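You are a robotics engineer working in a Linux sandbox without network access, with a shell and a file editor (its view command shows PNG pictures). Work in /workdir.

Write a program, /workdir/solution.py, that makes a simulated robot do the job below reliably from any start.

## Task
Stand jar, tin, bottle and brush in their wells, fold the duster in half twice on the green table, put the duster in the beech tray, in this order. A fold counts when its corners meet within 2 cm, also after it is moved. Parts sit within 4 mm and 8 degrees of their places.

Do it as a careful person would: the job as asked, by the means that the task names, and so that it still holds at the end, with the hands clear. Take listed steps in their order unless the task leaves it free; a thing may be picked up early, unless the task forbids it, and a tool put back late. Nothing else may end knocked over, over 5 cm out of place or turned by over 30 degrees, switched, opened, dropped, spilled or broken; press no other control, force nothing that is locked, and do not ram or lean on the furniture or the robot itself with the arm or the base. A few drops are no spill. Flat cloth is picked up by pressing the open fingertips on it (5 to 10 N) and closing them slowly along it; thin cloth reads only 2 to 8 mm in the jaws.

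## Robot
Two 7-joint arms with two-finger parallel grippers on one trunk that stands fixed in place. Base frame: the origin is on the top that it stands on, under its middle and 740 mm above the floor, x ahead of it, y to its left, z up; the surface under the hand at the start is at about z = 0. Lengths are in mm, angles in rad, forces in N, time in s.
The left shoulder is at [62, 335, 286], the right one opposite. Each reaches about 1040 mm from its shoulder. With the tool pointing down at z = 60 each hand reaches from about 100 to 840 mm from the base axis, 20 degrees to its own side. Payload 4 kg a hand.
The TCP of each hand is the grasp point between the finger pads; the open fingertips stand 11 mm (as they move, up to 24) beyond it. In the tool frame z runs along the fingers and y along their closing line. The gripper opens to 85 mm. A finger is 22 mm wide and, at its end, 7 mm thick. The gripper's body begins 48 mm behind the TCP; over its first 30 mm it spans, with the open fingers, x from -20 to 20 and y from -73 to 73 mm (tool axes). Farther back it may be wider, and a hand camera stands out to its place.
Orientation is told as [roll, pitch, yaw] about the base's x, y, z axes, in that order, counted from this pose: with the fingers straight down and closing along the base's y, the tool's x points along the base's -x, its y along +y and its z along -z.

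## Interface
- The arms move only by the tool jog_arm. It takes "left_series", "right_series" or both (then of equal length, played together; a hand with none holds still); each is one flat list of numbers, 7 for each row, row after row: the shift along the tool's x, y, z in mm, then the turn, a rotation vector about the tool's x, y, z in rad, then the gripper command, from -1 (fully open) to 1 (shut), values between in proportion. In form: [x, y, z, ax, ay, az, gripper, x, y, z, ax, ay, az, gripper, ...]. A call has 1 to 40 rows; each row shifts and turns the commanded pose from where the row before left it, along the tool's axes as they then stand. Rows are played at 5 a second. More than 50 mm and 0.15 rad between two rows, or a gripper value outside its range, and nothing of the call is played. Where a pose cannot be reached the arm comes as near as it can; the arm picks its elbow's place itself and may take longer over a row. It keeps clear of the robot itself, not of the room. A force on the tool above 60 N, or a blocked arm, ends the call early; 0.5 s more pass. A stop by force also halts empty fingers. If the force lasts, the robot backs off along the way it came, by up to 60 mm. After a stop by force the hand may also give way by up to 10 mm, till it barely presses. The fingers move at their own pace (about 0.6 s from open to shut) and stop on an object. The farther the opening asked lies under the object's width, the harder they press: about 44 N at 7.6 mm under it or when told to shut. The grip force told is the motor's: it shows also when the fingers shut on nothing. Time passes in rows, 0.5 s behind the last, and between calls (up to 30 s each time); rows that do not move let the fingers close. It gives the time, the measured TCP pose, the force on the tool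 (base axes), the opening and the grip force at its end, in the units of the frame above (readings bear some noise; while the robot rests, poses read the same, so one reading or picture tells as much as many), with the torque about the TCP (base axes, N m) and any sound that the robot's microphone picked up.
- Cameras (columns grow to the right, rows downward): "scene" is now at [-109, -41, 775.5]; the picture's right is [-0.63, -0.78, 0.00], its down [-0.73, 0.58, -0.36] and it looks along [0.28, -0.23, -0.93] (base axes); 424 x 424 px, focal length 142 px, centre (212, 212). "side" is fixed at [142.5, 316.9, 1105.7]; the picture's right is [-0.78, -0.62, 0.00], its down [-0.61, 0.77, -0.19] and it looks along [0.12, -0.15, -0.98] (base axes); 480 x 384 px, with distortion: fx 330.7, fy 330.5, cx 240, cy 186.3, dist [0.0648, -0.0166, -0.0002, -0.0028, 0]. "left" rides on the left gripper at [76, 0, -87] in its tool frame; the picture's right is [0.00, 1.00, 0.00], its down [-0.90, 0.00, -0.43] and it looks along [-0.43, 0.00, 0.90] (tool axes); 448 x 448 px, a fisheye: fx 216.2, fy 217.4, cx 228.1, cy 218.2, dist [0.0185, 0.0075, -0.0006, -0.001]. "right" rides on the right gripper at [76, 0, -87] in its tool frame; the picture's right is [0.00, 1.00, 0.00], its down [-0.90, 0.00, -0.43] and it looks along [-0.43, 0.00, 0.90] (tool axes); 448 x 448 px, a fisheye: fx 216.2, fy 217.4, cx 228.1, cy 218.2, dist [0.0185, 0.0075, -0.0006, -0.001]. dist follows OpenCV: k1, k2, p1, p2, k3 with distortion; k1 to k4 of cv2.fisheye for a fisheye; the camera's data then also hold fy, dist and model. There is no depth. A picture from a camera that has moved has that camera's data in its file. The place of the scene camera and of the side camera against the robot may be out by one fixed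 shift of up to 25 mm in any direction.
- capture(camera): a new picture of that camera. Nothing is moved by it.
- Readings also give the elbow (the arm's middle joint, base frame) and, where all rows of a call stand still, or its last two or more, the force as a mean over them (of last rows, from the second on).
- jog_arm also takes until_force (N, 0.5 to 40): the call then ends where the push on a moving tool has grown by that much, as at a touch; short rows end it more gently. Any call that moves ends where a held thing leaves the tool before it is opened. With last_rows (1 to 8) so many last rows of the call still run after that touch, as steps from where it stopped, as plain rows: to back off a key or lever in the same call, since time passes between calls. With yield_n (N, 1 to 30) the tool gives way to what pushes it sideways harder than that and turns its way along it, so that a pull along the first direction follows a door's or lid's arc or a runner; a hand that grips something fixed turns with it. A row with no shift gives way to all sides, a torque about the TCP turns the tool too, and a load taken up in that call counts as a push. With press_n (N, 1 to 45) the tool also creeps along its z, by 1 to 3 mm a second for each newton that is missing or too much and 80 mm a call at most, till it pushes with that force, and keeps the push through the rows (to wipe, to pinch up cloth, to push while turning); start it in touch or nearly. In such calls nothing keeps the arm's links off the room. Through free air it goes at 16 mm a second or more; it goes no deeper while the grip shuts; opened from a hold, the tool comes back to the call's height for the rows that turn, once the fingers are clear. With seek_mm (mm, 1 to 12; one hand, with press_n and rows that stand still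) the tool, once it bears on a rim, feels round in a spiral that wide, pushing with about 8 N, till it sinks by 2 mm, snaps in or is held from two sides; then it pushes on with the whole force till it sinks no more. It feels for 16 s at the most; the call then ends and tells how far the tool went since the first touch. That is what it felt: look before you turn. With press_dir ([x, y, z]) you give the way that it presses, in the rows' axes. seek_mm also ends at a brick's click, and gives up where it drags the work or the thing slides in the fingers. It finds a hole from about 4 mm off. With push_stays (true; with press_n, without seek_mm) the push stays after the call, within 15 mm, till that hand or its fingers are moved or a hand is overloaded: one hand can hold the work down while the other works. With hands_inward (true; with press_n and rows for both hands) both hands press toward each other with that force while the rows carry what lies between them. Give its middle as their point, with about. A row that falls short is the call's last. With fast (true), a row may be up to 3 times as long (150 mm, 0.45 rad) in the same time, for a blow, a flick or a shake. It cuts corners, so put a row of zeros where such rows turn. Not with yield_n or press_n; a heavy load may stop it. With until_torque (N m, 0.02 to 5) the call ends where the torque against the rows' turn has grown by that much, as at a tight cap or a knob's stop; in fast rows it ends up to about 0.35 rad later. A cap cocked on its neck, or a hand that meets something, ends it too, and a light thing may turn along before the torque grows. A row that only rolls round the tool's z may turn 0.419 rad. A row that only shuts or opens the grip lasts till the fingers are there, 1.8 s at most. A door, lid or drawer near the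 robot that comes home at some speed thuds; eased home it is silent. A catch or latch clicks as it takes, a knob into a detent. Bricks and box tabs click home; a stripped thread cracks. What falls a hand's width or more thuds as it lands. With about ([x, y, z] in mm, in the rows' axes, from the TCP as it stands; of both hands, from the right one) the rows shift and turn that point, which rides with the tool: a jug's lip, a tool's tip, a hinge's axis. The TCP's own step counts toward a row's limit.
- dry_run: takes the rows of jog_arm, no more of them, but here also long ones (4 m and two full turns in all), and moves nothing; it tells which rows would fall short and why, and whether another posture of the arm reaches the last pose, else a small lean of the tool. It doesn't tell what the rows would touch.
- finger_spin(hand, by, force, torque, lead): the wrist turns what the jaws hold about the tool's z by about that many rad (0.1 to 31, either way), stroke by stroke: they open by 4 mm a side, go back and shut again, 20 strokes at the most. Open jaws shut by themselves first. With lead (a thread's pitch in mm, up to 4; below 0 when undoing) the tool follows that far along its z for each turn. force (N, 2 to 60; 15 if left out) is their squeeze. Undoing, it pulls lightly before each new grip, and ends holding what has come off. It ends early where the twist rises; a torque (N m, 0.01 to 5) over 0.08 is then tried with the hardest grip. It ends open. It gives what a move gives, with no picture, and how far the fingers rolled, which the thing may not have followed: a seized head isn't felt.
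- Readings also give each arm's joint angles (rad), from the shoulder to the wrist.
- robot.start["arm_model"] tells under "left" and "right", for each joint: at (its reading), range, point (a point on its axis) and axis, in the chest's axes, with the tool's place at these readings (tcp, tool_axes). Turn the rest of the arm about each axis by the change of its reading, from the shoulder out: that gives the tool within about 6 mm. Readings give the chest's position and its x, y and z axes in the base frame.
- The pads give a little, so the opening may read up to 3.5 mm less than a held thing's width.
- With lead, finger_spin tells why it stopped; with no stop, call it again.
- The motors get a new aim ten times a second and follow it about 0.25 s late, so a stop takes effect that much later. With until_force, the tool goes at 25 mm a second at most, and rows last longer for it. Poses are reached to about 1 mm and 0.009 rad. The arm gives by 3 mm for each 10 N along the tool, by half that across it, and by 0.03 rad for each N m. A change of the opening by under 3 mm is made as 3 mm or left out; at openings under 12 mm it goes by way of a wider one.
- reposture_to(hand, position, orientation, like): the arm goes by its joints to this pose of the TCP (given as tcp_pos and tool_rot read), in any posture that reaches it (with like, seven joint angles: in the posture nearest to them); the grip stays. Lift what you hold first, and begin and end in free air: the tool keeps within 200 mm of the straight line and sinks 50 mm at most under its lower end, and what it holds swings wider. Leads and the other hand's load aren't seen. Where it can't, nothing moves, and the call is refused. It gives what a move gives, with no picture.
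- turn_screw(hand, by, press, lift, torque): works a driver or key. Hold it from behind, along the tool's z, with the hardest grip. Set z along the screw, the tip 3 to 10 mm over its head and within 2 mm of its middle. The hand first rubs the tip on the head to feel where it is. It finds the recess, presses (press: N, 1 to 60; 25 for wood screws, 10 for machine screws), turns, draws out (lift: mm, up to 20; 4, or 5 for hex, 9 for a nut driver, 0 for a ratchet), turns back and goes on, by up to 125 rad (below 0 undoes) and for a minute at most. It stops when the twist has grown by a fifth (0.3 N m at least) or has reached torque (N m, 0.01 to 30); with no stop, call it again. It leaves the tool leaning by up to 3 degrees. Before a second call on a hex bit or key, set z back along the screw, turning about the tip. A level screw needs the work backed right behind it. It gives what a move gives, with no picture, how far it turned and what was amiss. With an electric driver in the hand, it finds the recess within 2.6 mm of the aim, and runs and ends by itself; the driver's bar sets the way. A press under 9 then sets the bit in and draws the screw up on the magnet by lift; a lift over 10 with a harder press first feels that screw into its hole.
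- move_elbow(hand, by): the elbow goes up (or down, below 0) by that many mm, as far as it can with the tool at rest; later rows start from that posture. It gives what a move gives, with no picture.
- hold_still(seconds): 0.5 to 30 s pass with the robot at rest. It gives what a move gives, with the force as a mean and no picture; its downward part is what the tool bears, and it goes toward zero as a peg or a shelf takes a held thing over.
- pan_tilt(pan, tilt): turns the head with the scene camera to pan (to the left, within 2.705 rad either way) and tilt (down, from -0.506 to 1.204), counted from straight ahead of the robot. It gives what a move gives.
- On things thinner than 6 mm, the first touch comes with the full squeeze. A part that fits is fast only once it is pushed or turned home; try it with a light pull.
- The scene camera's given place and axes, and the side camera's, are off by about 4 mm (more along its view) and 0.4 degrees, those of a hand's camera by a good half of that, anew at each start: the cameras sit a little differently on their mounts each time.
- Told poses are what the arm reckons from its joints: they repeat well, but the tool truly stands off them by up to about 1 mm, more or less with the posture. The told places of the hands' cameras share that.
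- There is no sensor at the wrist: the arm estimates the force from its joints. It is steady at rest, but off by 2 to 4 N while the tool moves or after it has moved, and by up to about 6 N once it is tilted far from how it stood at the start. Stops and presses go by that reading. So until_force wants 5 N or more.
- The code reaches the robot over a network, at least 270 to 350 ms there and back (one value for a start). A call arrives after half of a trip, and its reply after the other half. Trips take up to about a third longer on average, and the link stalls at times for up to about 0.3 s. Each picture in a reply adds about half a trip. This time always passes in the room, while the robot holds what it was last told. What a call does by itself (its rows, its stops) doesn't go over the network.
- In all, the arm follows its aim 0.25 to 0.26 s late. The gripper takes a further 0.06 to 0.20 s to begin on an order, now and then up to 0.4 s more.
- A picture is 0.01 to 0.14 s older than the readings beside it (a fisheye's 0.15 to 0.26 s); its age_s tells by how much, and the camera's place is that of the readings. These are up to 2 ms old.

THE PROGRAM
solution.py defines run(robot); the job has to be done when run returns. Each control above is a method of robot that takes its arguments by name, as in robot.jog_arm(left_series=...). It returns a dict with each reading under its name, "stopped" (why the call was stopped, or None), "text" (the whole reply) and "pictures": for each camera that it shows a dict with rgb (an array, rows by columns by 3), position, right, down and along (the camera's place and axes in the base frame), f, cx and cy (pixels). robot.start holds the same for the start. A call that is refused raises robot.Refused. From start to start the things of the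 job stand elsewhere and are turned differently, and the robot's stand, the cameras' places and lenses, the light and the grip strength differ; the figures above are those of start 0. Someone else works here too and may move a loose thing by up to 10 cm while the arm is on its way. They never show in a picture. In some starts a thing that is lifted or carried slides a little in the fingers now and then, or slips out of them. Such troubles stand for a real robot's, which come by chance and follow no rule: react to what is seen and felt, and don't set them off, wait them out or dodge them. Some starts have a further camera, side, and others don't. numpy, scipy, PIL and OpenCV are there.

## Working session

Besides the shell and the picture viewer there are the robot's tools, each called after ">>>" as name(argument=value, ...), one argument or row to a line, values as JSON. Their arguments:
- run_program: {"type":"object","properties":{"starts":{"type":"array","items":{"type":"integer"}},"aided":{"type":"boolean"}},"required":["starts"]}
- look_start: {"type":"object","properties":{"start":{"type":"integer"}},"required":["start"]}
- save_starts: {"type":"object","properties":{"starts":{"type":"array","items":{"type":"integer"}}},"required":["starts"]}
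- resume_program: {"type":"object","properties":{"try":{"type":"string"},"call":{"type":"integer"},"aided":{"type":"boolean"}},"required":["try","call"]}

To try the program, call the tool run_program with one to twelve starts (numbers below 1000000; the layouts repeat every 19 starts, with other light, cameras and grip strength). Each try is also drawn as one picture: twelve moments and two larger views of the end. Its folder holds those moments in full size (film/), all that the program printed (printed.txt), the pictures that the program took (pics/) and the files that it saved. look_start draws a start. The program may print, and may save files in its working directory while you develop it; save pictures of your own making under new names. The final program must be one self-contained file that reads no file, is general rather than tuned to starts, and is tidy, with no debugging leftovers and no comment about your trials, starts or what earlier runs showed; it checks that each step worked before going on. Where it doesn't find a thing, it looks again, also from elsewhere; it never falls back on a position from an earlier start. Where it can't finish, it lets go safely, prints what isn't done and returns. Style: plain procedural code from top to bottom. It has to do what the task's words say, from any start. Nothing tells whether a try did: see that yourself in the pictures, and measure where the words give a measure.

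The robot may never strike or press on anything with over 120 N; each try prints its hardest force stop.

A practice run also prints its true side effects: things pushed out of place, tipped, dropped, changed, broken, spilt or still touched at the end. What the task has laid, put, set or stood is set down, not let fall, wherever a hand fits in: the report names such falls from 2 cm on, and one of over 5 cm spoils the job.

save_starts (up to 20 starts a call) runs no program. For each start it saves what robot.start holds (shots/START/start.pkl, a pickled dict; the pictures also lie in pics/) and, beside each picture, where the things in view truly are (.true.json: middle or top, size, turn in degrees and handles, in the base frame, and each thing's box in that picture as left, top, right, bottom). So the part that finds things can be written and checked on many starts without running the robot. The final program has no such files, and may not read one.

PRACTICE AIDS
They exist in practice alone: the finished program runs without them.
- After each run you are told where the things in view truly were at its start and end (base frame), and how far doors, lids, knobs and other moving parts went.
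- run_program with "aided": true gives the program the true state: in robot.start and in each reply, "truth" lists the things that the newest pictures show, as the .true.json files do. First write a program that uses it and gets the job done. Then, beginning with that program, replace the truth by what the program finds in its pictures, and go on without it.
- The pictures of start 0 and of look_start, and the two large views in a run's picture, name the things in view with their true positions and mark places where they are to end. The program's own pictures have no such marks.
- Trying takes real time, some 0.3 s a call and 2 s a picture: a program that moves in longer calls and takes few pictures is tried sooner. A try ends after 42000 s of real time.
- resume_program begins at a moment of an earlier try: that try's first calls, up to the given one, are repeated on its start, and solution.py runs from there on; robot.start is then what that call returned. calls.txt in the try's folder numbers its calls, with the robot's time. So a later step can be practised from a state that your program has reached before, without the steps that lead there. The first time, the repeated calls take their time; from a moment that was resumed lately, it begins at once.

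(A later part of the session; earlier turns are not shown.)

```bash
cd /workdir; cat src/h_duster_moves.py; cat src/g_duster_sight.py
```

```text
# ---------------------------------------------------------------- handling the duster

PINCH_OPENING, WIDE_OPENING = 38.0, 80.0
DICE = np.random.default_rng(0)
LEANS = np.arange(-1.2, 1.21, 0.1)
# The way of the fingertips when hanging cloth is laid down: the share of the run still to go, and of the hanging length.
LAY_CURVE = np.array([(1.0, 1.15), (0.88, 1.03), (0.61, 0.83), (0.33, 0.47), (0.1, 0.17), (0.0, 0.0)])


def reaching(hand, tips, facing, lean, way):
    """The poses with shut fingertips at `tips` that lean by `lean`, and along `way` as far as reach demands."""
    leans = lean[..., None, :] + way[..., None, :] * LEANS[:, None]
    costs = (strain(hand, tip_pose(tips[..., None, :], tool_axes(facing[..., None], leans))) + 0.4 * LEANS ** 2
             + 9 * (norm(leans) > 0.72 + tips[..., 2:] / 600))
    return tip_pose(tips, tool_axes(facing, lean + way * LEANS[np.argmin(costs, -1)][..., None]))


def holding(hand, tips, facing, lean=np.zeros(3)):
    """The poses that hold cloth at `tips`."""
    return reaching(hand, tips, facing + 0 * tips[..., 0], lean, unit(at_height(tips - SHOULDER[hand])))


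def pinching(hand, tips, facing, lean=np.zeros(3)):
    """The poses that pinch cloth under `tips`: they lean only so that both fingertips stay level."""
    return reaching(hand, at_height(tips, ground(tips)), facing, lean, heading(facing))


def tips_of(pose):
    return pose[0] + pose[1][..., 2] * tip_length(0.0)


def over(pose, height, opening):
    """A pinching pose with the fingers this far open and their lowest edges this much higher."""
    return tip_pose(tips_of(pose) + UP * (height + 11 * abs(pose[1][2, 0])), pose[1], opening)


def hand_cost(hand, poses):
    """How hard these poses are for one arm near the cloth; from 1 on they should not be tried."""
    points = in_base(poses, hand_hull(PINCH_OPENING)[::3])
    return (strain(hand, poses) + tight(room_gap(hand, poses), 10, 50) + 0.3 * norm(lean_of(poses[1])) ** 2
            + 0.02 * wrap(facing_of(poses[1]) - angle_of(poses[0] - SHOULDER[hand])) ** 2 + missed_cost(hand, poses)
            + tight(things_gap(points, ("duster", "board")), 8, 30)
            + tight(things_gap(points, set(scene["solids"]) - {"board"}), -1, 2))


def solo_cost(hand, poses):
    """The same while the other arm is parked."""
    return hand_cost(hand, poses) + tight(arm_gap(hand, poses, scene["park"][OTHER[hand]]), 25, 80)


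def pair_cost(poses):
    """The same for both arms together. The hands may come closer to each other than the links, whose places are less sure."""
    gaps = ball_gaps("left", poses["left"], poses["right"])
    links = np.minimum(gaps[..., :11, :].min((-1, -2)), gaps[..., :11].min((-1, -2)))
    return np.maximum(*(hand_cost(hand, poses[hand]) for hand in HANDS)) + tight(gaps.min((-1, -2)), -2, 25) + tight(links, 20, 90)


def footing_cost(poses, opening=PINCH_OPENING):
    """How badly the open fingertips stand at these poses: both should be on the table, and at one height."""
    tips = tips_of(poses)[..., None, :] + poses[1][..., None, :, 1] * np.linspace(-1, 1, 5)[:, None] * (opening / 2 + 7)
    heights = np.array([ground(tips, margin) for margin in (-10, 10)])
    return np.ptp(heights, axis=(0, -1)) / 6 + tight(-box_distance(tips, scene["table"]).max(-1), 0, 10)


def reach_cost(hand, points):
    """A rough and quick measure of how hard it is for a hand to work at these points."""
    offset = at_height(points - SHOULDER[hand])
    return tight(norm(offset), 170, 330) + tight(-norm(offset), -860, -620) + tight(SIDE[hand] * angle_of(offset), -1.55, -1.2)


def lying_cost(points):
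    """How bad it is for cloth to lie at these points."""
    tall = np.min([box_distance(points, scene["solids"][name][0]) for name in ("holder", "tray")], 0)
    costs = (tight(tall, 0, 35) + tight(feet_gap(points), -5, 30) + 0.5 * tight(-box_distance(points, scene["table"]), -15, 35)
             + 0.6 * np.minimum(tight(box_distance(points, scene["solids"]["board"][0]), -10, 20), 1.5))
    return costs.max(-1) + costs.mean(-1)


def lanes(length, width, hands):
    """Free lanes in reach of the hands: the middles of their front ends, their directions and their costs."""
    ends = grid(scene["table"][0], 750, 20).reshape(-1, 3)
    ends = ends[(ends[:, 0] > 0) & (lying_cost(ends[:, None]) < 2.5) & (np.max([reach_cost(hand, ends) for hand in hands], 0) < 1.5)]
    back, aside = (a.ravel()[:, None] for a in np.meshgrid(np.linspace(-HEM, length, 9), np.linspace(-width / 2, width / 2, 7)))
    ways = heading(scene["table"][1] + np.arange(36) * np.pi / 18)
    costs = np.array([lying_cost(ends[:, None] - way * back + across(way) * aside) for way in ways])
    return np.broadcast_to(ends, costs.shape + (3,)), np.broadcast_to(ways[:, None], costs.shape + (3,)), costs


def best_lanes(ends, ways, costs, each=5):
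    """Keep a few cheap lanes of each direction that lie apart from each other."""
    rows, costs, kept = np.arange(len(costs)), costs.copy(), []
    for _ in range(each):
        columns = np.argmin(costs, 1)
        kept.append((ends[rows, columns], ways[rows, columns], costs[rows, columns]))
        costs[norm(ends - ends[rows, columns, None]) < 35] = np.inf
    ends, ways, costs = (np.concatenate(part) for part in zip(*kept))
    good = costs < costs.min() + 3
    return ends[good], ways[good], costs[good]


def laying_tips(ends, ways, hang, run):
    """The stations of the fingertips on the lanes."""
    return at_height(ends[..., None, :] - ways[..., None, :] * run * LAY_CURVE[:, :1], np.maximum(hang * LAY_CURVE[:, 1], 11.0))


def holds(hand):
    return arm[hand, "opening"] < 1 and opening_of(hand) > 0.5


def step_aside(poses):
    """One hand is to wait aside while the other swings between its pose and its park. Gives that hand and where it waits."""
    ring = heading(np.arange(12) * np.pi / 6)
    shifts = np.concatenate([np.zeros((1, 3))] + [ring * far + UP * rise for far in (50, 100, 160) for rise in (0, 120)])
    options = []
    for hand in HANDS:
        other = OTHER[hand]
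        sweep = from_polar(other, np.linspace(to_polar(other, poses[other]), to_polar(other, scene["park"][other]), 12))
        steps = shifted(poses[hand], shifts[:, None] * np.array([0.25, 0.6, 1.0])[:, None])
        steps = steps[0], np.broadcast_to(steps[1], steps[0].shape + (3,))
        costs = (pair_cost({hand: steps, other: poses[other]}).max(-1) + norm(shifts) / 400
                 + tight(arm_gap(hand, (steps[0][:, -1:], steps[1][:, -1:]), sweep).min(-1), 20, 110))
        options.append((costs.min(), hand, shifted(poses[hand], shifts[np.argmin(costs)])))
    return min(options, key=lambda option: option[0])[1:]


def approach(poses, opening):
    """Bring one hand, or both, to these poses over the cloth."""
    if len(poses) == 1:
        (hand, pose), = poses.items()
        go(hand, pose, opening=opening)
        return
    hand, wait = step_aside(poses)
    for each, pose in ((hand, wait), (OTHER[hand], poses[OTHER[hand]])):
        (go if each == hand else travel)(each, pose, opening=opening)
        raise_elbow(each, 40)
    if not move(hand, poses[hand]):
        arm[hand, "missed"].append(poses[hand])
        raise Trouble("the hands cannot come so close to each other")


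def part_hands():
    """Take two hands that have worked together out of each other's way."""
    hand, wait = step_aside({hand: pose_of(hand) for hand in HANDS})
    move(hand, wait)
    park(OTHER[hand])


def pinch(poses, width=PINCH_OPENING, depth=1.0, pace=7.5):
    """Press the open fingertips on the cloth at these poses, shut them slowly and lift a little."""
    approach({hand: over(pose, 90, width) for hand, pose in poses.items()}, width)
    jog({hand: [over(pose, 30, width)] for hand, pose in poses.items()})
    levels = dict.fromkeys(poses, -depth)
    if not jog({hand: [over(pose, -depth, width)] for hand, pose in poses.items()}, pressing=True, until_force=16):
        for hand, pose in poses.items():
            if not move(hand, over(pose, -depth, width), until_force=6) and not arm["readings"]["stopped"]:
                arm[hand, "missed"].append(pose)
                raise Trouble(f"the {hand} hand cannot reach the duster there")
            levels[hand] = max(pose_of(hand)[0][2] - over(pose, 0, width)[0][2] - 2, -depth)
    print("pressed", levels, [arm["readings"][hand + "_contact_force"][2] for hand in poses])  # DEBUG
    openings = [*np.arange(width, 0, -pace), 0.0, 0.0, 0.0]
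    jog({hand: [over(pose, levels[hand] + 0.6 * (1 - opening / width), opening) for opening in openings] for hand, pose in poses.items()},
        dict.fromkeys(poses, openings), pressing=True)
    arm["shut"] = [opening_of(hand) for hand in poses]  # DEBUG
    jog({hand: [over(pose, levels[hand] + height, 0.0) for height in (4, 8, 25)] for hand, pose in poses.items()})
    print("lifted", [opening_of(hand) for hand in poses])  # DEBUG
    arm["lifted"] = [opening_of(hand) for hand in poses]  # DEBUG
    for hand in poses:
        if not holds(hand):
            raise Trouble(f"the {hand} hand has not caught the duster")


def carry(paths, step):
    """Take the cloth through the hands' poses. If one of two hands loses it, the other goes on."""
    for _ in range(3):
        jog({hand: list(zip(*path)) for hand, path in paths.items()}, step=step)
        if not any(holds(hand) for hand in paths):
            raise Trouble("the duster has slipped out of the fingers")
        misses = np.max([norm(path[0] - pose_of(hand)[0]) for hand, path in paths.items()], 0)
        if misses[-1] < 12:
            return
        print("carry", arm["readings"]["stopped"], misses.round())  # DEBUG
        ahead = min(np.argmin(misses) + 1, len(misses) - 1)
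        if not arm["readings"]["stopped"]:
            for hand, path in paths.items():
                arm[hand, "missed"] += [(path[0][ahead], path[1][ahead])] * (f"{hand} hand out of reach" in arm["readings"]["text"])
        paths = {hand: (path[0][ahead:], path[1][ahead:]) for hand, path in paths.items()}


def let_go(hands, opening=30.0, ahead=np.zeros(3)):
    """Set the cloth down, open the fingers and draw them out of it, upward and a little ahead."""
    for _ in hands:
        heights = {hand: tips_of(pose_of(hand))[2] - ground(tips_of(pose_of(hand))) for hand in hands}
        if max(heights.values()) > 20:
            jog({hand: [shifted(pose_of(hand), UP * min(14 - heights[hand], 0))] for hand in hands}, until_force=8)
    for hand in hands:
        arm[hand, "opening"] = opening
    jog({hand: [shifted(pose_of(hand), UP * rise + ahead * min(rise, 40)) for rise in (0, 0, 0, 8, 28, 60, 110)] for hand in hands})
    if len(hands) == 2:
        part_hands()


def expect_duster(middle):
    scene["solids"]["duster"] = (at_height(middle), 0.0, 250.0, 250.0), 60.0


def carry_alone(hand, body, path, height, step):
    """Peel the pinched cloth off the table toward its body, swing it over to a lane and lay it along the path."""
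    shares = np.array([0.0, 0.2, 0.5, 0.8, 1.0])
    start = tips_of(pose_of(hand))
    carry({hand: holding(hand, at_height(start + (body - start) * shares[:, None], np.linspace(start[2], height, 5)),
                         facing_of(pose_of(hand)[1]))}, step)
    above_lane = holding(hand, at_height(tips_of(path)[0], height), facing_of(path[1][0]))
    travel(hand, above_lane, lowest=min(above_lane[0][2], pose_of(hand)[0][2]), step=step + 10)
    carry({hand: path}, step)


def pair_takes(points, inwards, opening):
    """The ways to pinch at two points, from which the directions `inwards` lead toward each other.

    Each is: its cost, the index of the left hand's point, the hands' spins against those directions,
    how far the wrists lean apart, and the poses.
    """
    takes = []
    close = norm(points[0] - points[1]).min() < 230
    for first, apart in itertools.product((0, 1), (0.0, 0.2) if close else (0.0,)):
        choices = [[(spin, pinching(hand, points[index], angle_of(inwards[index]) + spin, -apart * inwards[index])) for spin in (0, np.pi)]
                   for hand, index in zip(HANDS, (first, 1 - first))]
        for left, right in itertools.product(*choices):
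            poses = {"left": left[1], "right": right[1]}
            cost = pair_cost(poses) + sum(footing_cost(pose, opening) for pose in poses.values()) + apart
            takes.append((cost, first, (left[0], right[0]), apart, poses))
    return takes


def line_cost(middles, ways, style):
    """How hard it is to pinch in this style at both ends of these lines."""
    points = middles - ways * style["span"] / 2, middles + ways * style["span"] / 2
    return np.min([take[0] for take in pair_takes(points, (ways, -ways), style["opening"])], 0)


def pair_lanes(style):
    """Good lanes for both hands to lay the cloth on in this style."""
    ends, ways, costs = lanes(max(0.88 * style["run"], style["hang"]), style["width"], HANDS)
    for back in (0, 0.88 * style["run"]):
        sides = [ends - ways * back + across(ways) * sign * style["span"] / 2 for sign in (1, -1)]
        costs = costs + np.minimum(*(reach_cost("left", a) + reach_cost("right", b) for a, b in (sides, sides[::-1]))) / 2
    return best_lanes(ends, ways, costs + norm(ends - scene["solids"]["duster"][0][0]) / 3000)


def plan_pair(points, inwards, body, style, ends, ways, costs):
    """Plan to lift the cloth at two points, stretch it and lay it on one of the lanes.

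    The cloth on the side `body` of the points is to trail behind them.
    """
    span, hang = style["span"], style["hang"]
    best = {"cost": np.inf}
    lay = laying_tips(ends, ways, hang, style["run"])
    shares = np.linspace(0, 1, 6)[:-1, None]
    lead = ways[:, None] * style["lead"] * np.r_[0 * shares, 1 - LAY_CURVE[:, :1]]
    top = at_height(np.mean(points, 0) + unit(body) * style["draw"], lay[0, 0, 2])
    arch = UP * 90 * (norm(lay[:, :1] - top) > 200)[..., None] * (shares > 0)
    middles = np.concatenate([top + (lay[:, :1] - top) * shares + arch, lay], 1)
    for take_cost, first, spins, apart, poses in sorted(pair_takes(points, inwards, style["opening"]), key=lambda take: take[0])[:4]:
        if take_cost > 4 or take_cost + costs.min() > best["cost"]:
            break
        line = unit(points[first] - points[1 - first])
        swings = wrap(angle_of(across(ways) * np.sign(across(line) @ body)) - angle_of(line))
        lines = heading(angle_of(line) + swings[:, None] * np.r_[shares[:, 0], np.ones(len(LAY_CURVE))])
        paths = {hand: holding(hand, middles + lines * SIDE[hand] * span / 2, angle_of(-lines * SIDE[hand]) + spin,
                               lines * SIDE[hand] * (apart + 0.1 * (span < 170)) + lead) for hand, spin in zip(HANDS, spins)}
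        hem = (middles - UP * hang)[:, :5, None] + lines[:, :5, None] * np.linspace(-0.5, 0.5, 7)[:, None] * style["width"]
        total = (take_cost + costs + 1.5 * pair_cost(paths).max(-1) + 0.1 * np.abs(swings)
                 + sum(np.sum((lean_of(path[1][:, -1]) - lead[:, -1]) * ways, -1) ** 2 for path in paths.values())
< truncated lines 276-277 >
...    index = np.argmin(total)
        if total[index] < best["cost"]:
            best = dict(style, cost=total[index], take=poses, middle=ends[index] - ways[index] * hang / 2, way=ways[index],
                        lines=lines[index], paths={hand: (path[0][index], path[1][index]) for hand, path in paths.items()})
    return best


def span_of(poses):
    return norm(tips_of(poses["left"]) - tips_of(poses["right"]))


def lift_and_lay(plan):
    """Pinch with both hands, lift the cloth until it hangs, stretch it until it is taut, and lay it on its lane."""
    def stations(first, last, span):
        slack = plan["lines"][first:last] * (plan["span"] - span) / 2
        return {hand: (path[0][first:last] - SIDE[hand] * slack, path[1][first:last]) for hand, path in plan["paths"].items()}

    print("pair", round(plan["cost"], 2), round(plan["span"]), [tips_of(plan["take"][hand]).round().tolist() for hand in HANDS], "->",  # DEBUG
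          [tips_of(plan["paths"][hand])[-1].round().tolist() for hand in HANDS], plan["way"].round(2))  # DEBUG
    arm["plan"] = plan  # DEBUG
    pinch(plan["take"], plan["opening"])
    span = min(span_of(plan["take"]), plan["span"])
    carry(stations(0, 1, span), plan["step"])
    if span < plan["span"] - 5:
        jog({hand: list(zip(*path)) for hand, path in stations(0, 1, plan["span"]).items()}, until_force=5)
        span = span_of({hand: pose_of(hand) for hand in HANDS}) - 6 * bool(arm["readings"]["stopped"])
        print("taut", round(span), arm["readings"]["stopped"])  # DEBUG
    carry(stations(1, 6, span), plan["step"])
    carry(stations(6, None, span), 22)
    expect_duster(plan["middle"])
    let_go(HANDS, plan["release"], plan["way"] * max(plan["lead"], 0))


# ---------------------------------------------------------------- seeing the duster

# The duster is a square with a white stripe along each edge; near each corner two stripes cross.
DUSTER, HEM = 312.0, 24.0
CROSSES_APART = DUSTER - 2 * HEM
STRIPE_ANGLES = np.radians(np.arange(0, 180, 5))


def slid(image, offset):
    """The image of a 2 mm grid, read at this offset from each of its points."""
    matrix = np.float32([[1, 0, offset[1] / 2], [0, 1, offset[0] / 2]])
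    return cv2.warpAffine(image, matrix, image.shape[::-1], flags=cv2.INTER_LINEAR | cv2.WARP_INVERSE_MAP)


def read_at(sight, image, points):
    """The values of one of the sight's images at these points."""
    return sample(image, (np.asarray(points) - sight["points"][0, 0])[..., 1::-1] / 2)


def stripes_of(rgb, blue):
    """For each direction, how surely each point lies on a white stripe with blue cloth beside it."""
    red = np.log(rgb[..., 0] + 6)
    warmth = red - np.log(rgb[..., 2] + 6)
    maps = []
    for way in heading(STRIPE_ANGLES):
        lines = [sum(slid(image, way * s) for s in (-4, 0, 4)) / 3 for image in (red, warmth, blue)]
        reds, warmths, blues = ([slid(line, across(way) * s) for s in (-10, 10)] for line in lines)
        maps.append(np.clip((lines[0] - np.maximum(*reds)) / 0.3, 0, 1) * np.maximum(*blues)
                    * np.clip((lines[1] - np.minimum(*warmths) - 0.1) / 0.2, 0, 1) * above(-lines[1], -0.25, 0.05))
    return np.array(maps, np.float32)


def follow_stripe(sight, ridges, point, angle):
    """Points along the stripe from this point on, in this direction, 4 mm apart."""
    turns, asides = (a.ravel() for a in np.meshgrid(np.radians([0, -5, 5, -10, 10, -15, 15]), [0, -1, 1]))
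    points, last_seen = [point], 0
    while len(points) - last_seen < 6 and len(points) < 85:
        ways = heading(angle + turns)
        steps = points[-1] + 4 * ways + across(ways) * asides[:, None]
        row, column = np.clip((steps - sight["points"][0, 0])[:, :2].T / 2, 0, len(sight["points"]) - 1)
        layer = np.round((angle + turns) / STRIPE_ANGLES[1]) % len(STRIPE_ANGLES)
        scores = ndimage.map_coordinates(ridges, [layer, row, column], order=1)
        best = np.argmax(scores - 0.25 * np.abs(turns) - 0.01 * np.abs(asides)) if scores.max() > 0.33 else 0
        points.append(steps[best])
        angle += turns[best] / 2
        if scores[best] > 0.33:
            last_seen = len(points) - 1
    return points[:last_seen + 1]


def straight_part(trace):
    """The longest part of a trace that keeps to one direction."""
    ways = unit(trace[4:] - trace[:-4])
    for count in range(min(len(ways), int(DUSTER / 4) - 2), 0, -1):
        for first in range(len(ways) - count + 1):
            part = trace[first:first + count + 4]
            if (ways[first:first + count] @ unit(part[-1] - part[0])).min() > 0.85:
                return part
    return trace


def traces_of(sight):
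    """The visible pieces of stripe, longest first, each as a row of points 4 mm apart."""
    ridges = np.array([cv2.GaussianBlur(layer, (0, 0), 1.3) for layer in sight["stripes"]])
    strength = ridges.max(0) * ndimage.binary_dilation(sight["mask"], iterations=3)
    unused, traces = np.ones_like(strength), []
    for _ in range(30):
        index = np.unravel_index(np.argmax(strength * unused), strength.shape)
        if strength[index] * unused[index] < 0.55:
            break
        angle = np.angle(np.sum(ridges[(slice(None), *index)] ** 2 * np.exp(2j * STRIPE_ANGLES))) / 2
        point = at_height(sight["points"][index])
        trace = follow_stripe(sight, ridges, point, angle + np.pi)[::-1] + follow_stripe(sight, ridges, point, angle)[1:]
        trace = straight_part(np.array(trace))
        if len(trace) > 10 and read_at(sight, unused, trace).mean() > 0.4 and read_at(sight, strength, trace).mean() > 0.55:
            traces.append(trace)
        for near in (point, *trace):
            cv2.circle(unused, tuple(int(v) for v in np.round((near - sight["points"][0, 0])[1::-1] / 2)), 4, 0, -1)
    return sorted(traces, key=len, reverse=True)


def crosses_of(sight):
    """The corners that lie open, best first: (score, the cross's place, the two directions of its long arms)."""
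    stripes, count = sight["stripes"], len(STRIPE_ANGLES)
    arms = []
    for index, way in enumerate(heading(np.r_[STRIPE_ANGLES, STRIPE_ANGLES + np.pi])):
        exact = stripes[index % count]
        loose = ndimage.maximum_filter(np.max([stripes[(index + turn_by) % count] for turn_by in (-2, 0, 2)], 0), 3)
        long_arm = (slid(loose, way * 30) + slid(loose, way * 44)) / 2
        arms.append((slid(exact, way * -14) + 0.02) * (slid(exact, way * 14) + 0.02) * (0.15 + 0.85 * long_arm)
                    * (1 - 0.8 * slid(exact, way * -36)))
    scores = np.array([(arms[index] * arms[(index + count // 2) % (2 * count)]) ** 0.25 for index in range(2 * count)])
    best, turns = scores.max(0) * sight["mask"], scores.argmax(0)
    crosses = []
    while best.max() > 0.5 and len(crosses) < 5:
        index = np.unravel_index(np.argmax(best), best.shape)
        distance = norm(sight["points"] - sight["points"][index])
        weights = np.maximum(best - 0.6 * best[index], 0) * (distance < 7)
        way = heading(turns[index] * np.pi / count)
        crosses.append((float(best[index]), at_height(np.tensordot(weights, sight["points"], 2) / weights.sum()),
                        np.array([way, across(way)])))
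        best = best * (distance > 18)
    return crosses


def read_duster(view, middle, z=3.0):
    """What a view shows of the duster: its outline, its stripes and its open corners. None if it is not there."""
    points = grid(middle, 320, 2, z)
    pixels = project(view, points)
    seen = sample(view["free"], pixels) > 0.9
    blue = (sample(view["blue"], pixels) * (seen & (box_distance(points, scene["table"]) < 80))).astype(np.float32)
    sight = {"points": points, "view": view, "stripes": stripes_of(sample(view["rgb"], pixels), blue)}
    disc = cv2.getStructuringElement(cv2.MORPH_ELLIPSE, (9, 9))
    mask = cv2.morphologyEx(cv2.medianBlur((blue > 0.5).astype(np.uint8), 3), cv2.MORPH_CLOSE, disc)
    sight["mask"] = mask = ndimage.binary_fill_holes(largest_part(mask))
    sight["area"] = 4.0 * mask.sum() / DUSTER ** 2
    if sight["area"] < 0.05:
        return None
    sight["whole"] = seen[ndimage.binary_dilation(mask, iterations=3)].all() and not (mask[[0, -1]].any() or mask[:, [0, -1]].any())
    sight["outline"] = at_height(points[mask & ~ndimage.binary_erosion(mask)])
    centre, size, degrees = cv2.minAreaRect(sight["outline"][:, :2].astype(np.float32))
    sight["box"] = at_height(centre), math.radians(degrees), *size
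    sight["crosses"], sight["traces"] = crosses_of(sight), traces_of(sight)
    return sight


def look_at_duster(distance=400.0, thickness=3.0):
    """Look straight down on all of the duster."""
    sight = None
    for attempt in range(4):
        middle = scene["solids"]["duster"][0][0]
        view = look_at(middle, distance + 40 * attempt)
        sight = read_duster(view, middle, thickness + ground(middle))
        if sight is None:
            find_duster(sweep_table(), scene["table"][0], 750)
            continue
        scene["solids"]["duster"] = sight["box"], 60.0
        if sight["whole"] and norm(sight["box"][0] - middle) < distance / 4:
            break
    if sight is None:
        raise Trouble("the duster cannot be made out")
    report(sight)  # DEBUG
    return sight


def extent(sight, start, way, breadth=30.0):
    """How far the duster reaches from a point along a direction."""
    lines = start + across(way) * np.linspace(-breadth / 2, breadth / 2, 7)[:, None, None] + way * np.arange(0.5, 330)[:, None]
    return read_at(sight, sight["mask"].astype(np.float32), lines).sum(-1).mean()


def stripe_at(sight, point, way, reach=20.0):
    """How far along `way` from the point a stripe runs across; NaN if none does."""
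    steps = np.arange(-reach, reach + 0.5)
    layers = (round(angle_of(across(way)) / STRIPE_ANGLES[1]) + np.arange(-3, 4)) % len(STRIPE_ANGLES)
    lines = point + across(way) * np.linspace(-10, 10, 5)[:, None, None] + way * steps[:, None]
    values = read_at(sight, sight["stripes"][layers].max(0), lines).mean(0)
    weights = np.maximum(values - 0.5 * values.max(), 0) * (np.abs(steps - steps[np.argmax(values)]) < 8)
    return weights @ steps / weights.sum() if values.max() > 0.35 else np.nan


def middle_lines(sight):
    """The middle lines that can be told from a straight edge of the spread duster.

    Each is: how far it is in doubt, its points on the two side stripes, and the way from the straight edge to it.
    """
    lines = []
    for (_, a, _), (_, b, _) in itertools.combinations(sight["crosses"], 2):
        if abs(norm(b - a) - CROSSES_APART) > 9:
            continue
        middle, along = (a + b) / 2, unit(b - a)
        inward = across(along) * np.sign(across(along) @ (sight["box"][0] - middle))
        near, far = (np.array([stripe_at(sight, middle + along * s + inward * depth, inward, 30) for s in (-70, 0, 70)])
                     for depth in (0, CROSSES_APART))
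        points = np.array([a, b]) + inward * (CROSSES_APART / 2 + np.mean(near) / 2 + np.minimum(far[[0, 2], None], 0) / 4)
        if np.isnan(points).any():
            continue
        sides = np.array([stripe_at(sight, point, way) for point, way in zip(points, (-along, along))])
        points = points + np.array([-along, along]) * np.nan_to_num(sides)[:, None]
        hems = np.array([extent(sight, point, way) for point, way in zip(points, (-along, along))])
        doubts = [np.abs(near).max(), np.abs(far).max() / 2, abs(norm(b - a) - CROSSES_APART), abs(sides.sum()) / 2,
                  np.abs(hems - HEM).max() / 2]
        print("line", near.round(1), far.round(1), round(norm(b - a)), sides.round(1), hems.round(1))  # DEBUG
        if not np.isnan(doubts).any():
            lines.append((max(doubts), points, inward))
    return lines


def half_of(sight):
    """Measure the duster after one fold. None if it does not look like that."""
    middle, angle, length, width = sight["box"]
    if not (0.43 < sight["area"] < 0.6 and 295 < max(length, width) < 345 and 140 < min(length, width) < 195):
        return None
    for inward in heading(angle + np.array([0, np.pi]) + np.pi / 2 * (length > width)):
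        points = middle - inward * 54 + across(inward) * np.array([-90, 90])[:, None]
        points = points + inward * np.array([[stripe_at(sight, point, inward, 25)] for point in points])
        if not np.isnan(points).any():
            break
    else:
        return None
    base, along = points.mean(0), unit(points[1] - points[0])
    inward = -across(along)
    depths, hems = (np.array([extent(sight, base + along * s, way) for s in (-105, 0, 105)]) for way in (inward, -inward))
    ends = np.array([[extent(sight, base + inward * s, way) for way in (-along, along)] for s in (25, 100)])
    sides = np.array([[stripe_at(sight, base + inward * s + way * CROSSES_APART / 2, way) for way in (-along, along)] for s in (25, 100)])
    shifts = (ends[:, 1] - ends[:, 0]) / 2
    half = dict(inward=inward, edge=base + along * shifts[0] - inward * min(hems[1], HEM),
                fold=base + along * shifts[1] + inward * depths[1], depths=depths, hems=hems, ends=ends, sides=sides)
    half["error"] = max(2 * np.abs(depths - (CROSSES_APART / 2 - 1)).max(), np.abs(ends.sum(1) - DUSTER).max())
    print("half", depths.round(1), hems.round(1), ends.round(1).tolist(), sides.round(1).tolist())  # DEBUG
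    return half


def quarter_of(sight):
    """Measure the duster after two folds. None if it does not look like that."""
    middle, angle, length, width = sight["box"]
    if not (0.19 < sight["area"] < 0.35 and 135 < min(length, width) and max(length, width) < 200):
        return None
    for first in heading(angle + np.arange(4) * np.pi / 2):
        ways = np.array([first, across(first)])
        points = middle + ways[:, None] * 54 + ways[::-1, None] * np.array([-40, 20])[:, None]
        offsets = np.array([[stripe_at(sight, point, way, 25) for point in pair] for pair, way in zip(points, ways)])
        if not np.isnan(offsets).any():
            break
    else:
        return None
    points = points + ways[:, None] * offsets[..., None]
    alongs = unit(points[:, 1] - points[:, 0])
    cross = points[0, 0] + alongs[0] * np.linalg.solve(alongs[:, :2].T, (points[1, 0] - points[0, 0])[:2])[0]
    ways = alongs[::-1]
    depths, hems = (np.array([[extent(sight, cross - side * s, sign * way, 20.0) for s in (0, 50, 100)] for way, side in zip(ways, alongs)])
                    for sign in (-1, 1))
    closed = -unit(ways.sum(0))
    reach = sight["outline"] @ closed
    quarter = dict(ways=ways, cross=cross, closed=closed, corner=sight["outline"][reach > reach.max() - 3].mean(0), depths=depths, hems=hems)
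    quarter["error"] = max(2 * np.abs(depths[:, 0] - CROSSES_APART / 2).max(), np.abs(hems[:, 0] - HEM).max())
    print("quarter", depths.round(1).tolist(), hems.round(1).tolist())  # DEBUG
    return quarter
```

```bash
cd /workdir; cat src/i_duster.py
```

```text
# ---------------------------------------------------------------- spreading, folding and putting away

# How two hands lift and lay the cloth: the distance between them, the cloth's width and hanging length, the run of the lay,
# how far they draw back as they lift, how far the wrists lean ahead at the end, their openings before and after, their pace.
SPREAD = dict(span=200.0, width=DUSTER, hang=DUSTER - 34, run=DUSTER + 70, draw=90.0, lead=-0.35,
              opening=PINCH_OPENING, release=30.0, step=30.0)
FIRST_FOLD = dict(span=278.0, width=DUSTER, hang=150.0, run=255.0, draw=0.0, lead=0.0,
                  opening=PINCH_OPENING, release=26.0, step=25.0)
SECOND_FOLD = dict(span=134.0, width=DUSTER / 2, hang=115.0, run=195.0, draw=0.0, lead=0.4,
                   opening=WIDE_OPENING, release=20.0, step=15.0)
# A pinch near a corner would tuck it under, so it keeps this far from the crosses.
CORNER_CLEARANCE = 32.0
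# The opening with which the fingers stand astride the folded duster's open corner.
STRADDLE = 84.0
# The way of the fingertips into the tray: along its diagonal from its middle, and their height.
STOWING = np.array([(-185.0, 245.0), (-155.0, 231.0), (-130.0, 211.0), (-98.0, 189.0), (-30.0, 112.0), (30.0, 49.0), (81.0, 18.0)])


def clear_part(sight, trace):
    """The part of a trace that is not near a corner, nor near an end where a corner may be hidden."""
    clear = np.ones(len(trace), bool)
    for _, place, _ in sight["crosses"]:
        clear &= norm(trace - place) > CORNER_CLEARANCE
    usable = 11 + np.flatnonzero(clear[11:-11])
    return trace[usable[0]:usable[-1] + 1] if len(usable) else trace[:0]


def body_side(sight, point, line):
    """The direction across the line in which more of the cloth lies."""
    side = across(unit(line))
    return side * (1 if side @ (at_height(sight["points"][sight["mask"]].mean(0)) - point) > 0 else -1)


def edge_holds(sight):
    """Pairs of points that seem to lie on one edge, best first: (cost, points, their ways to each other, span)."""
    pairs = []
    for trace in sight["traces"]:
        part = clear_part(sight, trace)
        excess = max(len(part) - int(SPREAD["span"] / 4), 0) // 2
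        part = part[excess:len(part) - excess]
        if len(part) > 29 and norm(part[0] - part[-1]) > 112:
            span = 4.0 * (len(part) - 1)
            inwards = unit(part[8] - part[0]), unit(part[-9] - part[-1])
            pairs.append(((SPREAD["span"] - span) / 50, (part[0], part[-1]), inwards, span))
    for (score_a, a, arms_a), (score_b, b, arms_b) in itertools.combinations(sight["crosses"], 2):
        line = unit(b - a)
        inwards = arms_a[np.argmax(arms_a @ line)], arms_b[np.argmax(arms_b @ -line)]
        points = a + inwards[0] * CORNER_CLEARANCE, b + inwards[1] * CORNER_CLEARANCE
        straight = min(inwards[0] @ line, inwards[1] @ -line)
        if 120 < norm(points[1] - points[0]) < SPREAD["span"] + 10 and straight > 0.75:
            pairs.append((2.4 - score_a - score_b + 4 * (1 - straight), points, inwards, SPREAD["span"]))
    return sorted(((cost + DICE.uniform(0, 0.4), *rest) for cost, *rest in pairs), key=lambda pair: pair[0])


def plan_spread(sight, inset):
    """The best plan to open the duster further with both hands, pinching this far inside a stripe."""
    best, pairs = {"cost": np.inf}, edge_holds(sight)[:4]
    if not pairs:
        return best
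    ends, ways, costs = pair_lanes(SPREAD)
    middles = ends - ways * CROSSES_APART / 2
    costs = costs + np.minimum(line_cost(middles, across(ways), FIRST_FOLD), 0.5 + line_cost(middles, ways, FIRST_FOLD))
    for cost, points, inwards, span in pairs:
        if cost + 0.3 < best["cost"]:
            body = body_side(sight, np.mean(points, 0), points[1] - points[0])
            plan = plan_pair(np.array(points) + body * inset, inwards, body, dict(SPREAD, span=span), ends, ways, costs)
            print("edge", round(span), round(cost, 2), round(plan["cost"], 2))  # DEBUG
            best = min(best, dict(plan, cost=plan["cost"] + cost, floor=costs.min()), key=lambda option: option["cost"])
    return best


def single_holds(sight):
    """Points to lift the duster by with one hand: (cost, point, the direction to the hem). Best is an end of a long stripe."""
    holds_found = []
    for trace in sight["traces"]:
        part = clear_part(sight, trace)
        for point in part[[0, len(part) // 2, -1]] if len(part) else []:
            index = np.argmin(norm(trace - point))
            hem = -body_side(sight, point, trace[index + 4] - trace[index - 4])
            holds_found.append((-max(index, len(trace) - index) / 50 - len(trace) / 100, point, hem))
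    for score, place, ways in sight["crosses"]:
        holds_found += [(-score / 2, place + way * CORNER_CLEARANCE, -other) for way, other in (ways, ways[::-1])]
    inner = at_height(sight["points"][ndimage.binary_erosion(sight["mask"], iterations=12)])
    for point in DICE.permutation(inner)[:20]:
        if all(norm(point - place) > 2 * CORNER_CLEARANCE for _, place, _ in sight["crosses"]):
            holds_found.append((1 - norm(point - sight["box"][0]) / 200, point, unit(point - sight["box"][0])))
    return holds_found


def hang_and_lay(sight):
    """Lift the duster with one hand until it hangs, and draw it out, edges upward, where both hands reach it."""
    hang = 1.25 * DUSTER
    hold_costs, points, hems = (np.repeat(part, 12, 0) for part in zip(*single_holds(sight)))
    turns = np.tile(np.arange(12) * np.pi / 6, len(points) // 12)
    hold_costs = hold_costs + 0.5 * np.cos(turns) ** 2 + DICE.uniform(0, 0.3, len(turns))
    options = []
    for hand in HANDS:
        takes = pinching(hand, points, angle_of(hems) + turns)
        take_costs = solo_cost(hand, takes) + footing_cost(takes)
        if take_costs.min() > 4:
            continue
        ends, ways, costs = lanes(hang + 20, 190, [hand])
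        waists = [ends - ways * back for back in (0, 0.7 * hang)]
        costs = costs + sum(reach_cost(each, waist) for each in HANDS for waist in waists) / 2 + reach_cost(hand, ends - ways * hang)
        ends, ways, costs = best_lanes(ends, ways, costs)
        costs = costs + line_cost(ends - ways * 110, ways, dict(SPREAD, span=160.0)) + DICE.uniform(0, 0.2, len(costs))
        tips = laying_tips(ends, ways, hang, hang + 90)
        facings = angle_of(-ways)[:, None] + turns[:12, None, None]
        paths = holding(hand, tips + 0 * facings[..., None], facings)
        lay_costs = costs + solo_cost(hand, paths).max(-1)
        twists = 0.5 * (1 - np.cos(turns[:, None] - turns[:12]))
        total = (hold_costs + take_costs)[:, None] + twists + lay_costs.min(1)
        take, spin = np.unravel_index(np.argmin(total), total.shape)
        lane = np.argmin(lay_costs[spin])
        options.append((total.min(), hand, (takes[0][take], takes[1][take]), (paths[0][spin, lane], paths[1][spin, lane]),
                        ends[lane] - ways[lane] * hang / 2))
    if not options:
        raise Trouble("no hand can get at the duster")
    cost, hand, take, path, middle = min(options, key=lambda option: option[0])
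    print("hang", hand, round(cost, 2), tips_of(take).round(), "->", tips_of(path)[[0, -1]].round().tolist())  # DEBUG
    pinch({hand: take})
    carry_alone(hand, sight["box"][0], path, hang + 130, 30.0)
    expect_duster(middle)
    let_go([hand])


def plan_first_fold(lines):
    """The cloth is to hang from one of these middle lines, so that its halves fall together, and be laid down like that."""
    best, (ends, ways, costs) = {"cost": np.inf}, pair_lanes(FIRST_FOLD)
    costs = costs + line_cost(ends - ways * DUSTER / 4, ways, SECOND_FOLD)
    for (doubt, (a, b), inward), sign in itertools.product(lines, (1, -1)):
        line = unit(b - a)
        style = dict(FIRST_FOLD, span=min(norm(b - a), CROSSES_APART) + 12)
        plan = plan_pair((a - 6 * line, b + 6 * line), (line, -line), inward * sign, style, ends, ways, costs)
        plan.update(doubt=doubt, sign=sign)  # DEBUG
        best = min(best, dict(plan, cost=plan["cost"] + doubt / 10 + 0.2 * (sign < 0), floor=costs.min()),
                   key=lambda option: option["cost"])
    return best


def straddling(points, outwards):
    """The two ways for the left and for the right hand to stand astride open corners: (cost, hand, spin, poses)."""
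    options = []
    for hand, spin in itertools.product(HANDS, (0, np.pi)):
        poses = pinching(hand, points, angle_of(outwards) + spin)
        cost = solo_cost(hand, poses) + footing_cost(poses, STRADDLE) + 6 * np.maximum(np.sum(lean_of(poses[1]) * outwards, -1), 0)
        options.append((cost, hand, spin, poses))
    return options


def plan_second_fold(half):
    """The same for the half-folded cloth, whose two layers are caught together by a wide pinch."""
    points = half["edge"] + half["inward"] * 16, half["fold"] - half["inward"] * 9
    line = unit(points[1] - points[0])
    style = dict(SECOND_FOLD, span=norm(points[1] - points[0]) + 3)
    ends, ways, costs = pair_lanes(style)
    nearest = min(HANDS, key=lambda hand: reach_cost(hand, scene["solids"]["tray"][0][0]))
    plans = []
    for sign in (1, -1):
        outwards = -unit(ways + across(ways) * sign)
        corners = ends - ways * 130 - across(ways) * sign * 62
        next_costs = np.min([option[0] for option in straddling(corners, outwards) if option[1] == nearest], 0)
        plans.append(plan_pair(points, (line, -line), across(line) * sign, style, ends, ways, costs + next_costs))
    return min(plans, key=lambda option: option["cost"])


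def tray_edges():
    box = scene["solids"]["tray"][0]
    return np.concatenate([box_edges((*box[:2], *np.subtract(box[2:], wall)), TRAY_TOP) for wall in (0, 10)])


def look_at_tray():
    """Look straight down on the tray and fit its rim."""
    for _ in range(3):
        middle = scene["solids"]["tray"][0][0]
        view = look_at(middle + UP * TRAY_TOP, 320)
        find_tray([view], middle, 300)
        middle, angle = scene["solids"]["tray"][0][:2]
        contrast, shift, swing = snap(view, tray_edges(), middle, 10.0, 0.06)
        print("tray", round(contrast, 2), (middle + shift).round(), round(math.degrees(angle + swing), 1))  # DEBUG
        if contrast > 0.6:
            scene["solids"]["tray"] = (middle + shift, angle + swing, *TRAY_SIZE), TRAY_TOP
            return
    raise Trouble("the tray cannot be made out")


def straddle_point(sight, outward):
    """The farthest place in from the open corner where the fingertips still stand on the bare table beside it."""
    reach, aside = sight["outline"] @ outward, sight["outline"] @ across(outward)
    depth = max(depth for depth in range(1, 45) if depth == 1 or np.ptp(aside[reach > reach.max() - depth]) < STRADDLE - 12)
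    tip = aside[reach > reach.max() - depth]
    return outward * (reach.max() - depth + 11) + across(outward) * (tip.min() + tip.max()) / 2


def plan_stowing(point, outward):
    """Plan to take the folded duster by its four corners and lay it in the tray along a diagonal."""
    tray, angle = scene["solids"]["tray"][0][:2]
    options = []
    for (take_cost, hand, spin, take), way in itertools.product(straddling(point, outward), heading(angle + np.arange(0.5, 4) * np.pi / 2)):
        tips = at_height(tray + way * STOWING[:, :1], STOWING[:, 1])
        lead = way * np.linspace(0, 0.3, len(tips))[:, None]
        path = holding(hand, tips, angle_of(way) + spin, lead)
        hem = at_height(tips[:2, None] + across(way) * np.linspace(-60, 60, 3)[:, None], 40.0).reshape(-1, 3)
        cost = (take_cost + np.max(strain(hand, path) + tight(room_gap(hand, path), 10, 50) + missed_cost(hand, path))
                + 0.03 * np.max(wrap(facing_of(path[1]) - angle_of(tips - SHOULDER[hand])) ** 2)
                + 2 * norm(lean_of(path[1][-1]) - lead[-1]) ** 2 + min(tight(-box_distance(tips[0], scene["table"]), 0, 80), 2)
                + tight(things_gap(hem, ("duster", "board", "tray")), 0, 25) + tight(feet_gap(hem).min(), -10, 30))
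        options.append(dict(cost=cost, hand=hand, take=take, path=path, way=way))
    return min(options, key=lambda option: option["cost"])


def stow(sight, quarter):
    """Take the folded duster to the tray. The fingers gather its four corners from both sides, so that they stay together."""
    outward = unit(quarter["ways"].sum(0))
    point = straddle_point(sight, outward)
    plan = plan_stowing(point, outward)
    hand = plan["hand"]
    print("to tray", hand, round(plan["cost"], 2), plan["way"].round(2), lean_of(plan["take"][1]).round(2), lean_of(plan["path"][1][-1]).round(2))  # DEBUG
    arm["plan"] = plan  # DEBUG
    if plan["cost"] > 8:
        raise Trouble("no hand can take the duster from there to the tray")
    pinch({hand: plan["take"]}, STRADDLE, 3.0, 4.0)
    held("gathered", hand, outward)  # DEBUG
    carry_alone(hand, point - outward * 150, plan["path"], 325.0, 20.0)
    held("laid", hand, plan["way"])  # DEBUG
    expect_duster(scene["solids"]["tray"][0][0])
    let_go([hand], 50.0, plan["way"] * 0.4)


def release_duster():
    """After a mishap: set the cloth down and lift the hands clear."""
    shut = [hand for hand in HANDS if arm[hand, "opening"] < 1]
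    if shut:
        expect_duster(np.mean([pose_of(hand)[0] for hand in shut], 0))
    if any(holds(hand) for hand in shut):
        let_go(shut)
    low = [hand for hand in HANDS if pose_of(hand)[0][2] < 130]
    for hand in HANDS:
        arm[hand, "opening"] = max(arm[hand, "opening"], 30.0)
    if low:
        jog({hand: [pose_of(hand), (at_height(pose_of(hand)[0], 140), pose_of(hand)[1])] for hand in low})
    part_hands()


def open_duster(sight, tries):
    """Take the unfolded duster one step on. Tells whether that was its first fold."""
    lines = [line for line in middle_lines(sight) if line[0] < 8 + 2 * tries["flat"]] if sight["area"] > 0.84 else []
    tries["flat"] += sight["area"] > 0.84
    if lines:
        plan = plan_first_fold(lines)
        print("fold plan", round(plan["cost"], 2), round(plan.get("floor", 9), 2))  # DEBUG
        if plan["cost"] < plan.get("floor", 0) + 4 + tries["flat"] / 2:
            record("flat", sight, plan)  # DEBUG
            lift_and_lay(plan)
            return True
    stuck, tries["area"] = abs(sight["area"] - tries["area"]) < 0.05 and sight["area"] < 0.7, sight["area"]
    plan = plan_spread(sight, 16.0 * (stuck or half_of(sight) is not None))
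    if plan["cost"] < plan.get("floor", 0) + 6 and not (stuck and DICE.random() < 0.3):
        lift_and_lay(plan)
    else:
        hang_and_lay(sight)
    return False


def fold_and_stow():
    """Spread the duster, fold it twice and lay it in the tray. After each step it is looked at; a bad fold is made anew."""
    folds, tries = 0, dict(flat=0, area=0.0)
    for _ in range(40):
        try:
            sight = look_at_duster(*[(400.0, 2.0), (320.0, 4.0), (240.0, 6.0)][folds])
            quarter = quarter_of(sight) if folds == 2 else None
            half = half_of(sight) if folds and not quarter else None
            record(folds, sight, quarter or half)  # DEBUG
            if quarter and ground(sight["box"][0]) == TRAY_FLOOR:
                return
            elif quarter:
                stow(sight, quarter)
            elif half and half["error"] < 24:
                plan = plan_second_fold(half)
                print("second plan", round(plan["cost"], 2))  # DEBUG
                if plan["cost"] > 12:
                    folds = 0
                    continue
                folds = 2
                lift_and_lay(plan)
                look_at_tray()
            elif folds:
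                folds, tries = 0, dict(flat=0, area=0.0)
            elif open_duster(sight, tries):
                folds = 1
        except Trouble as trouble:
            print(f"Looking again: {trouble}.")
            release_duster()
    raise Trouble("the duster could not be folded")
```

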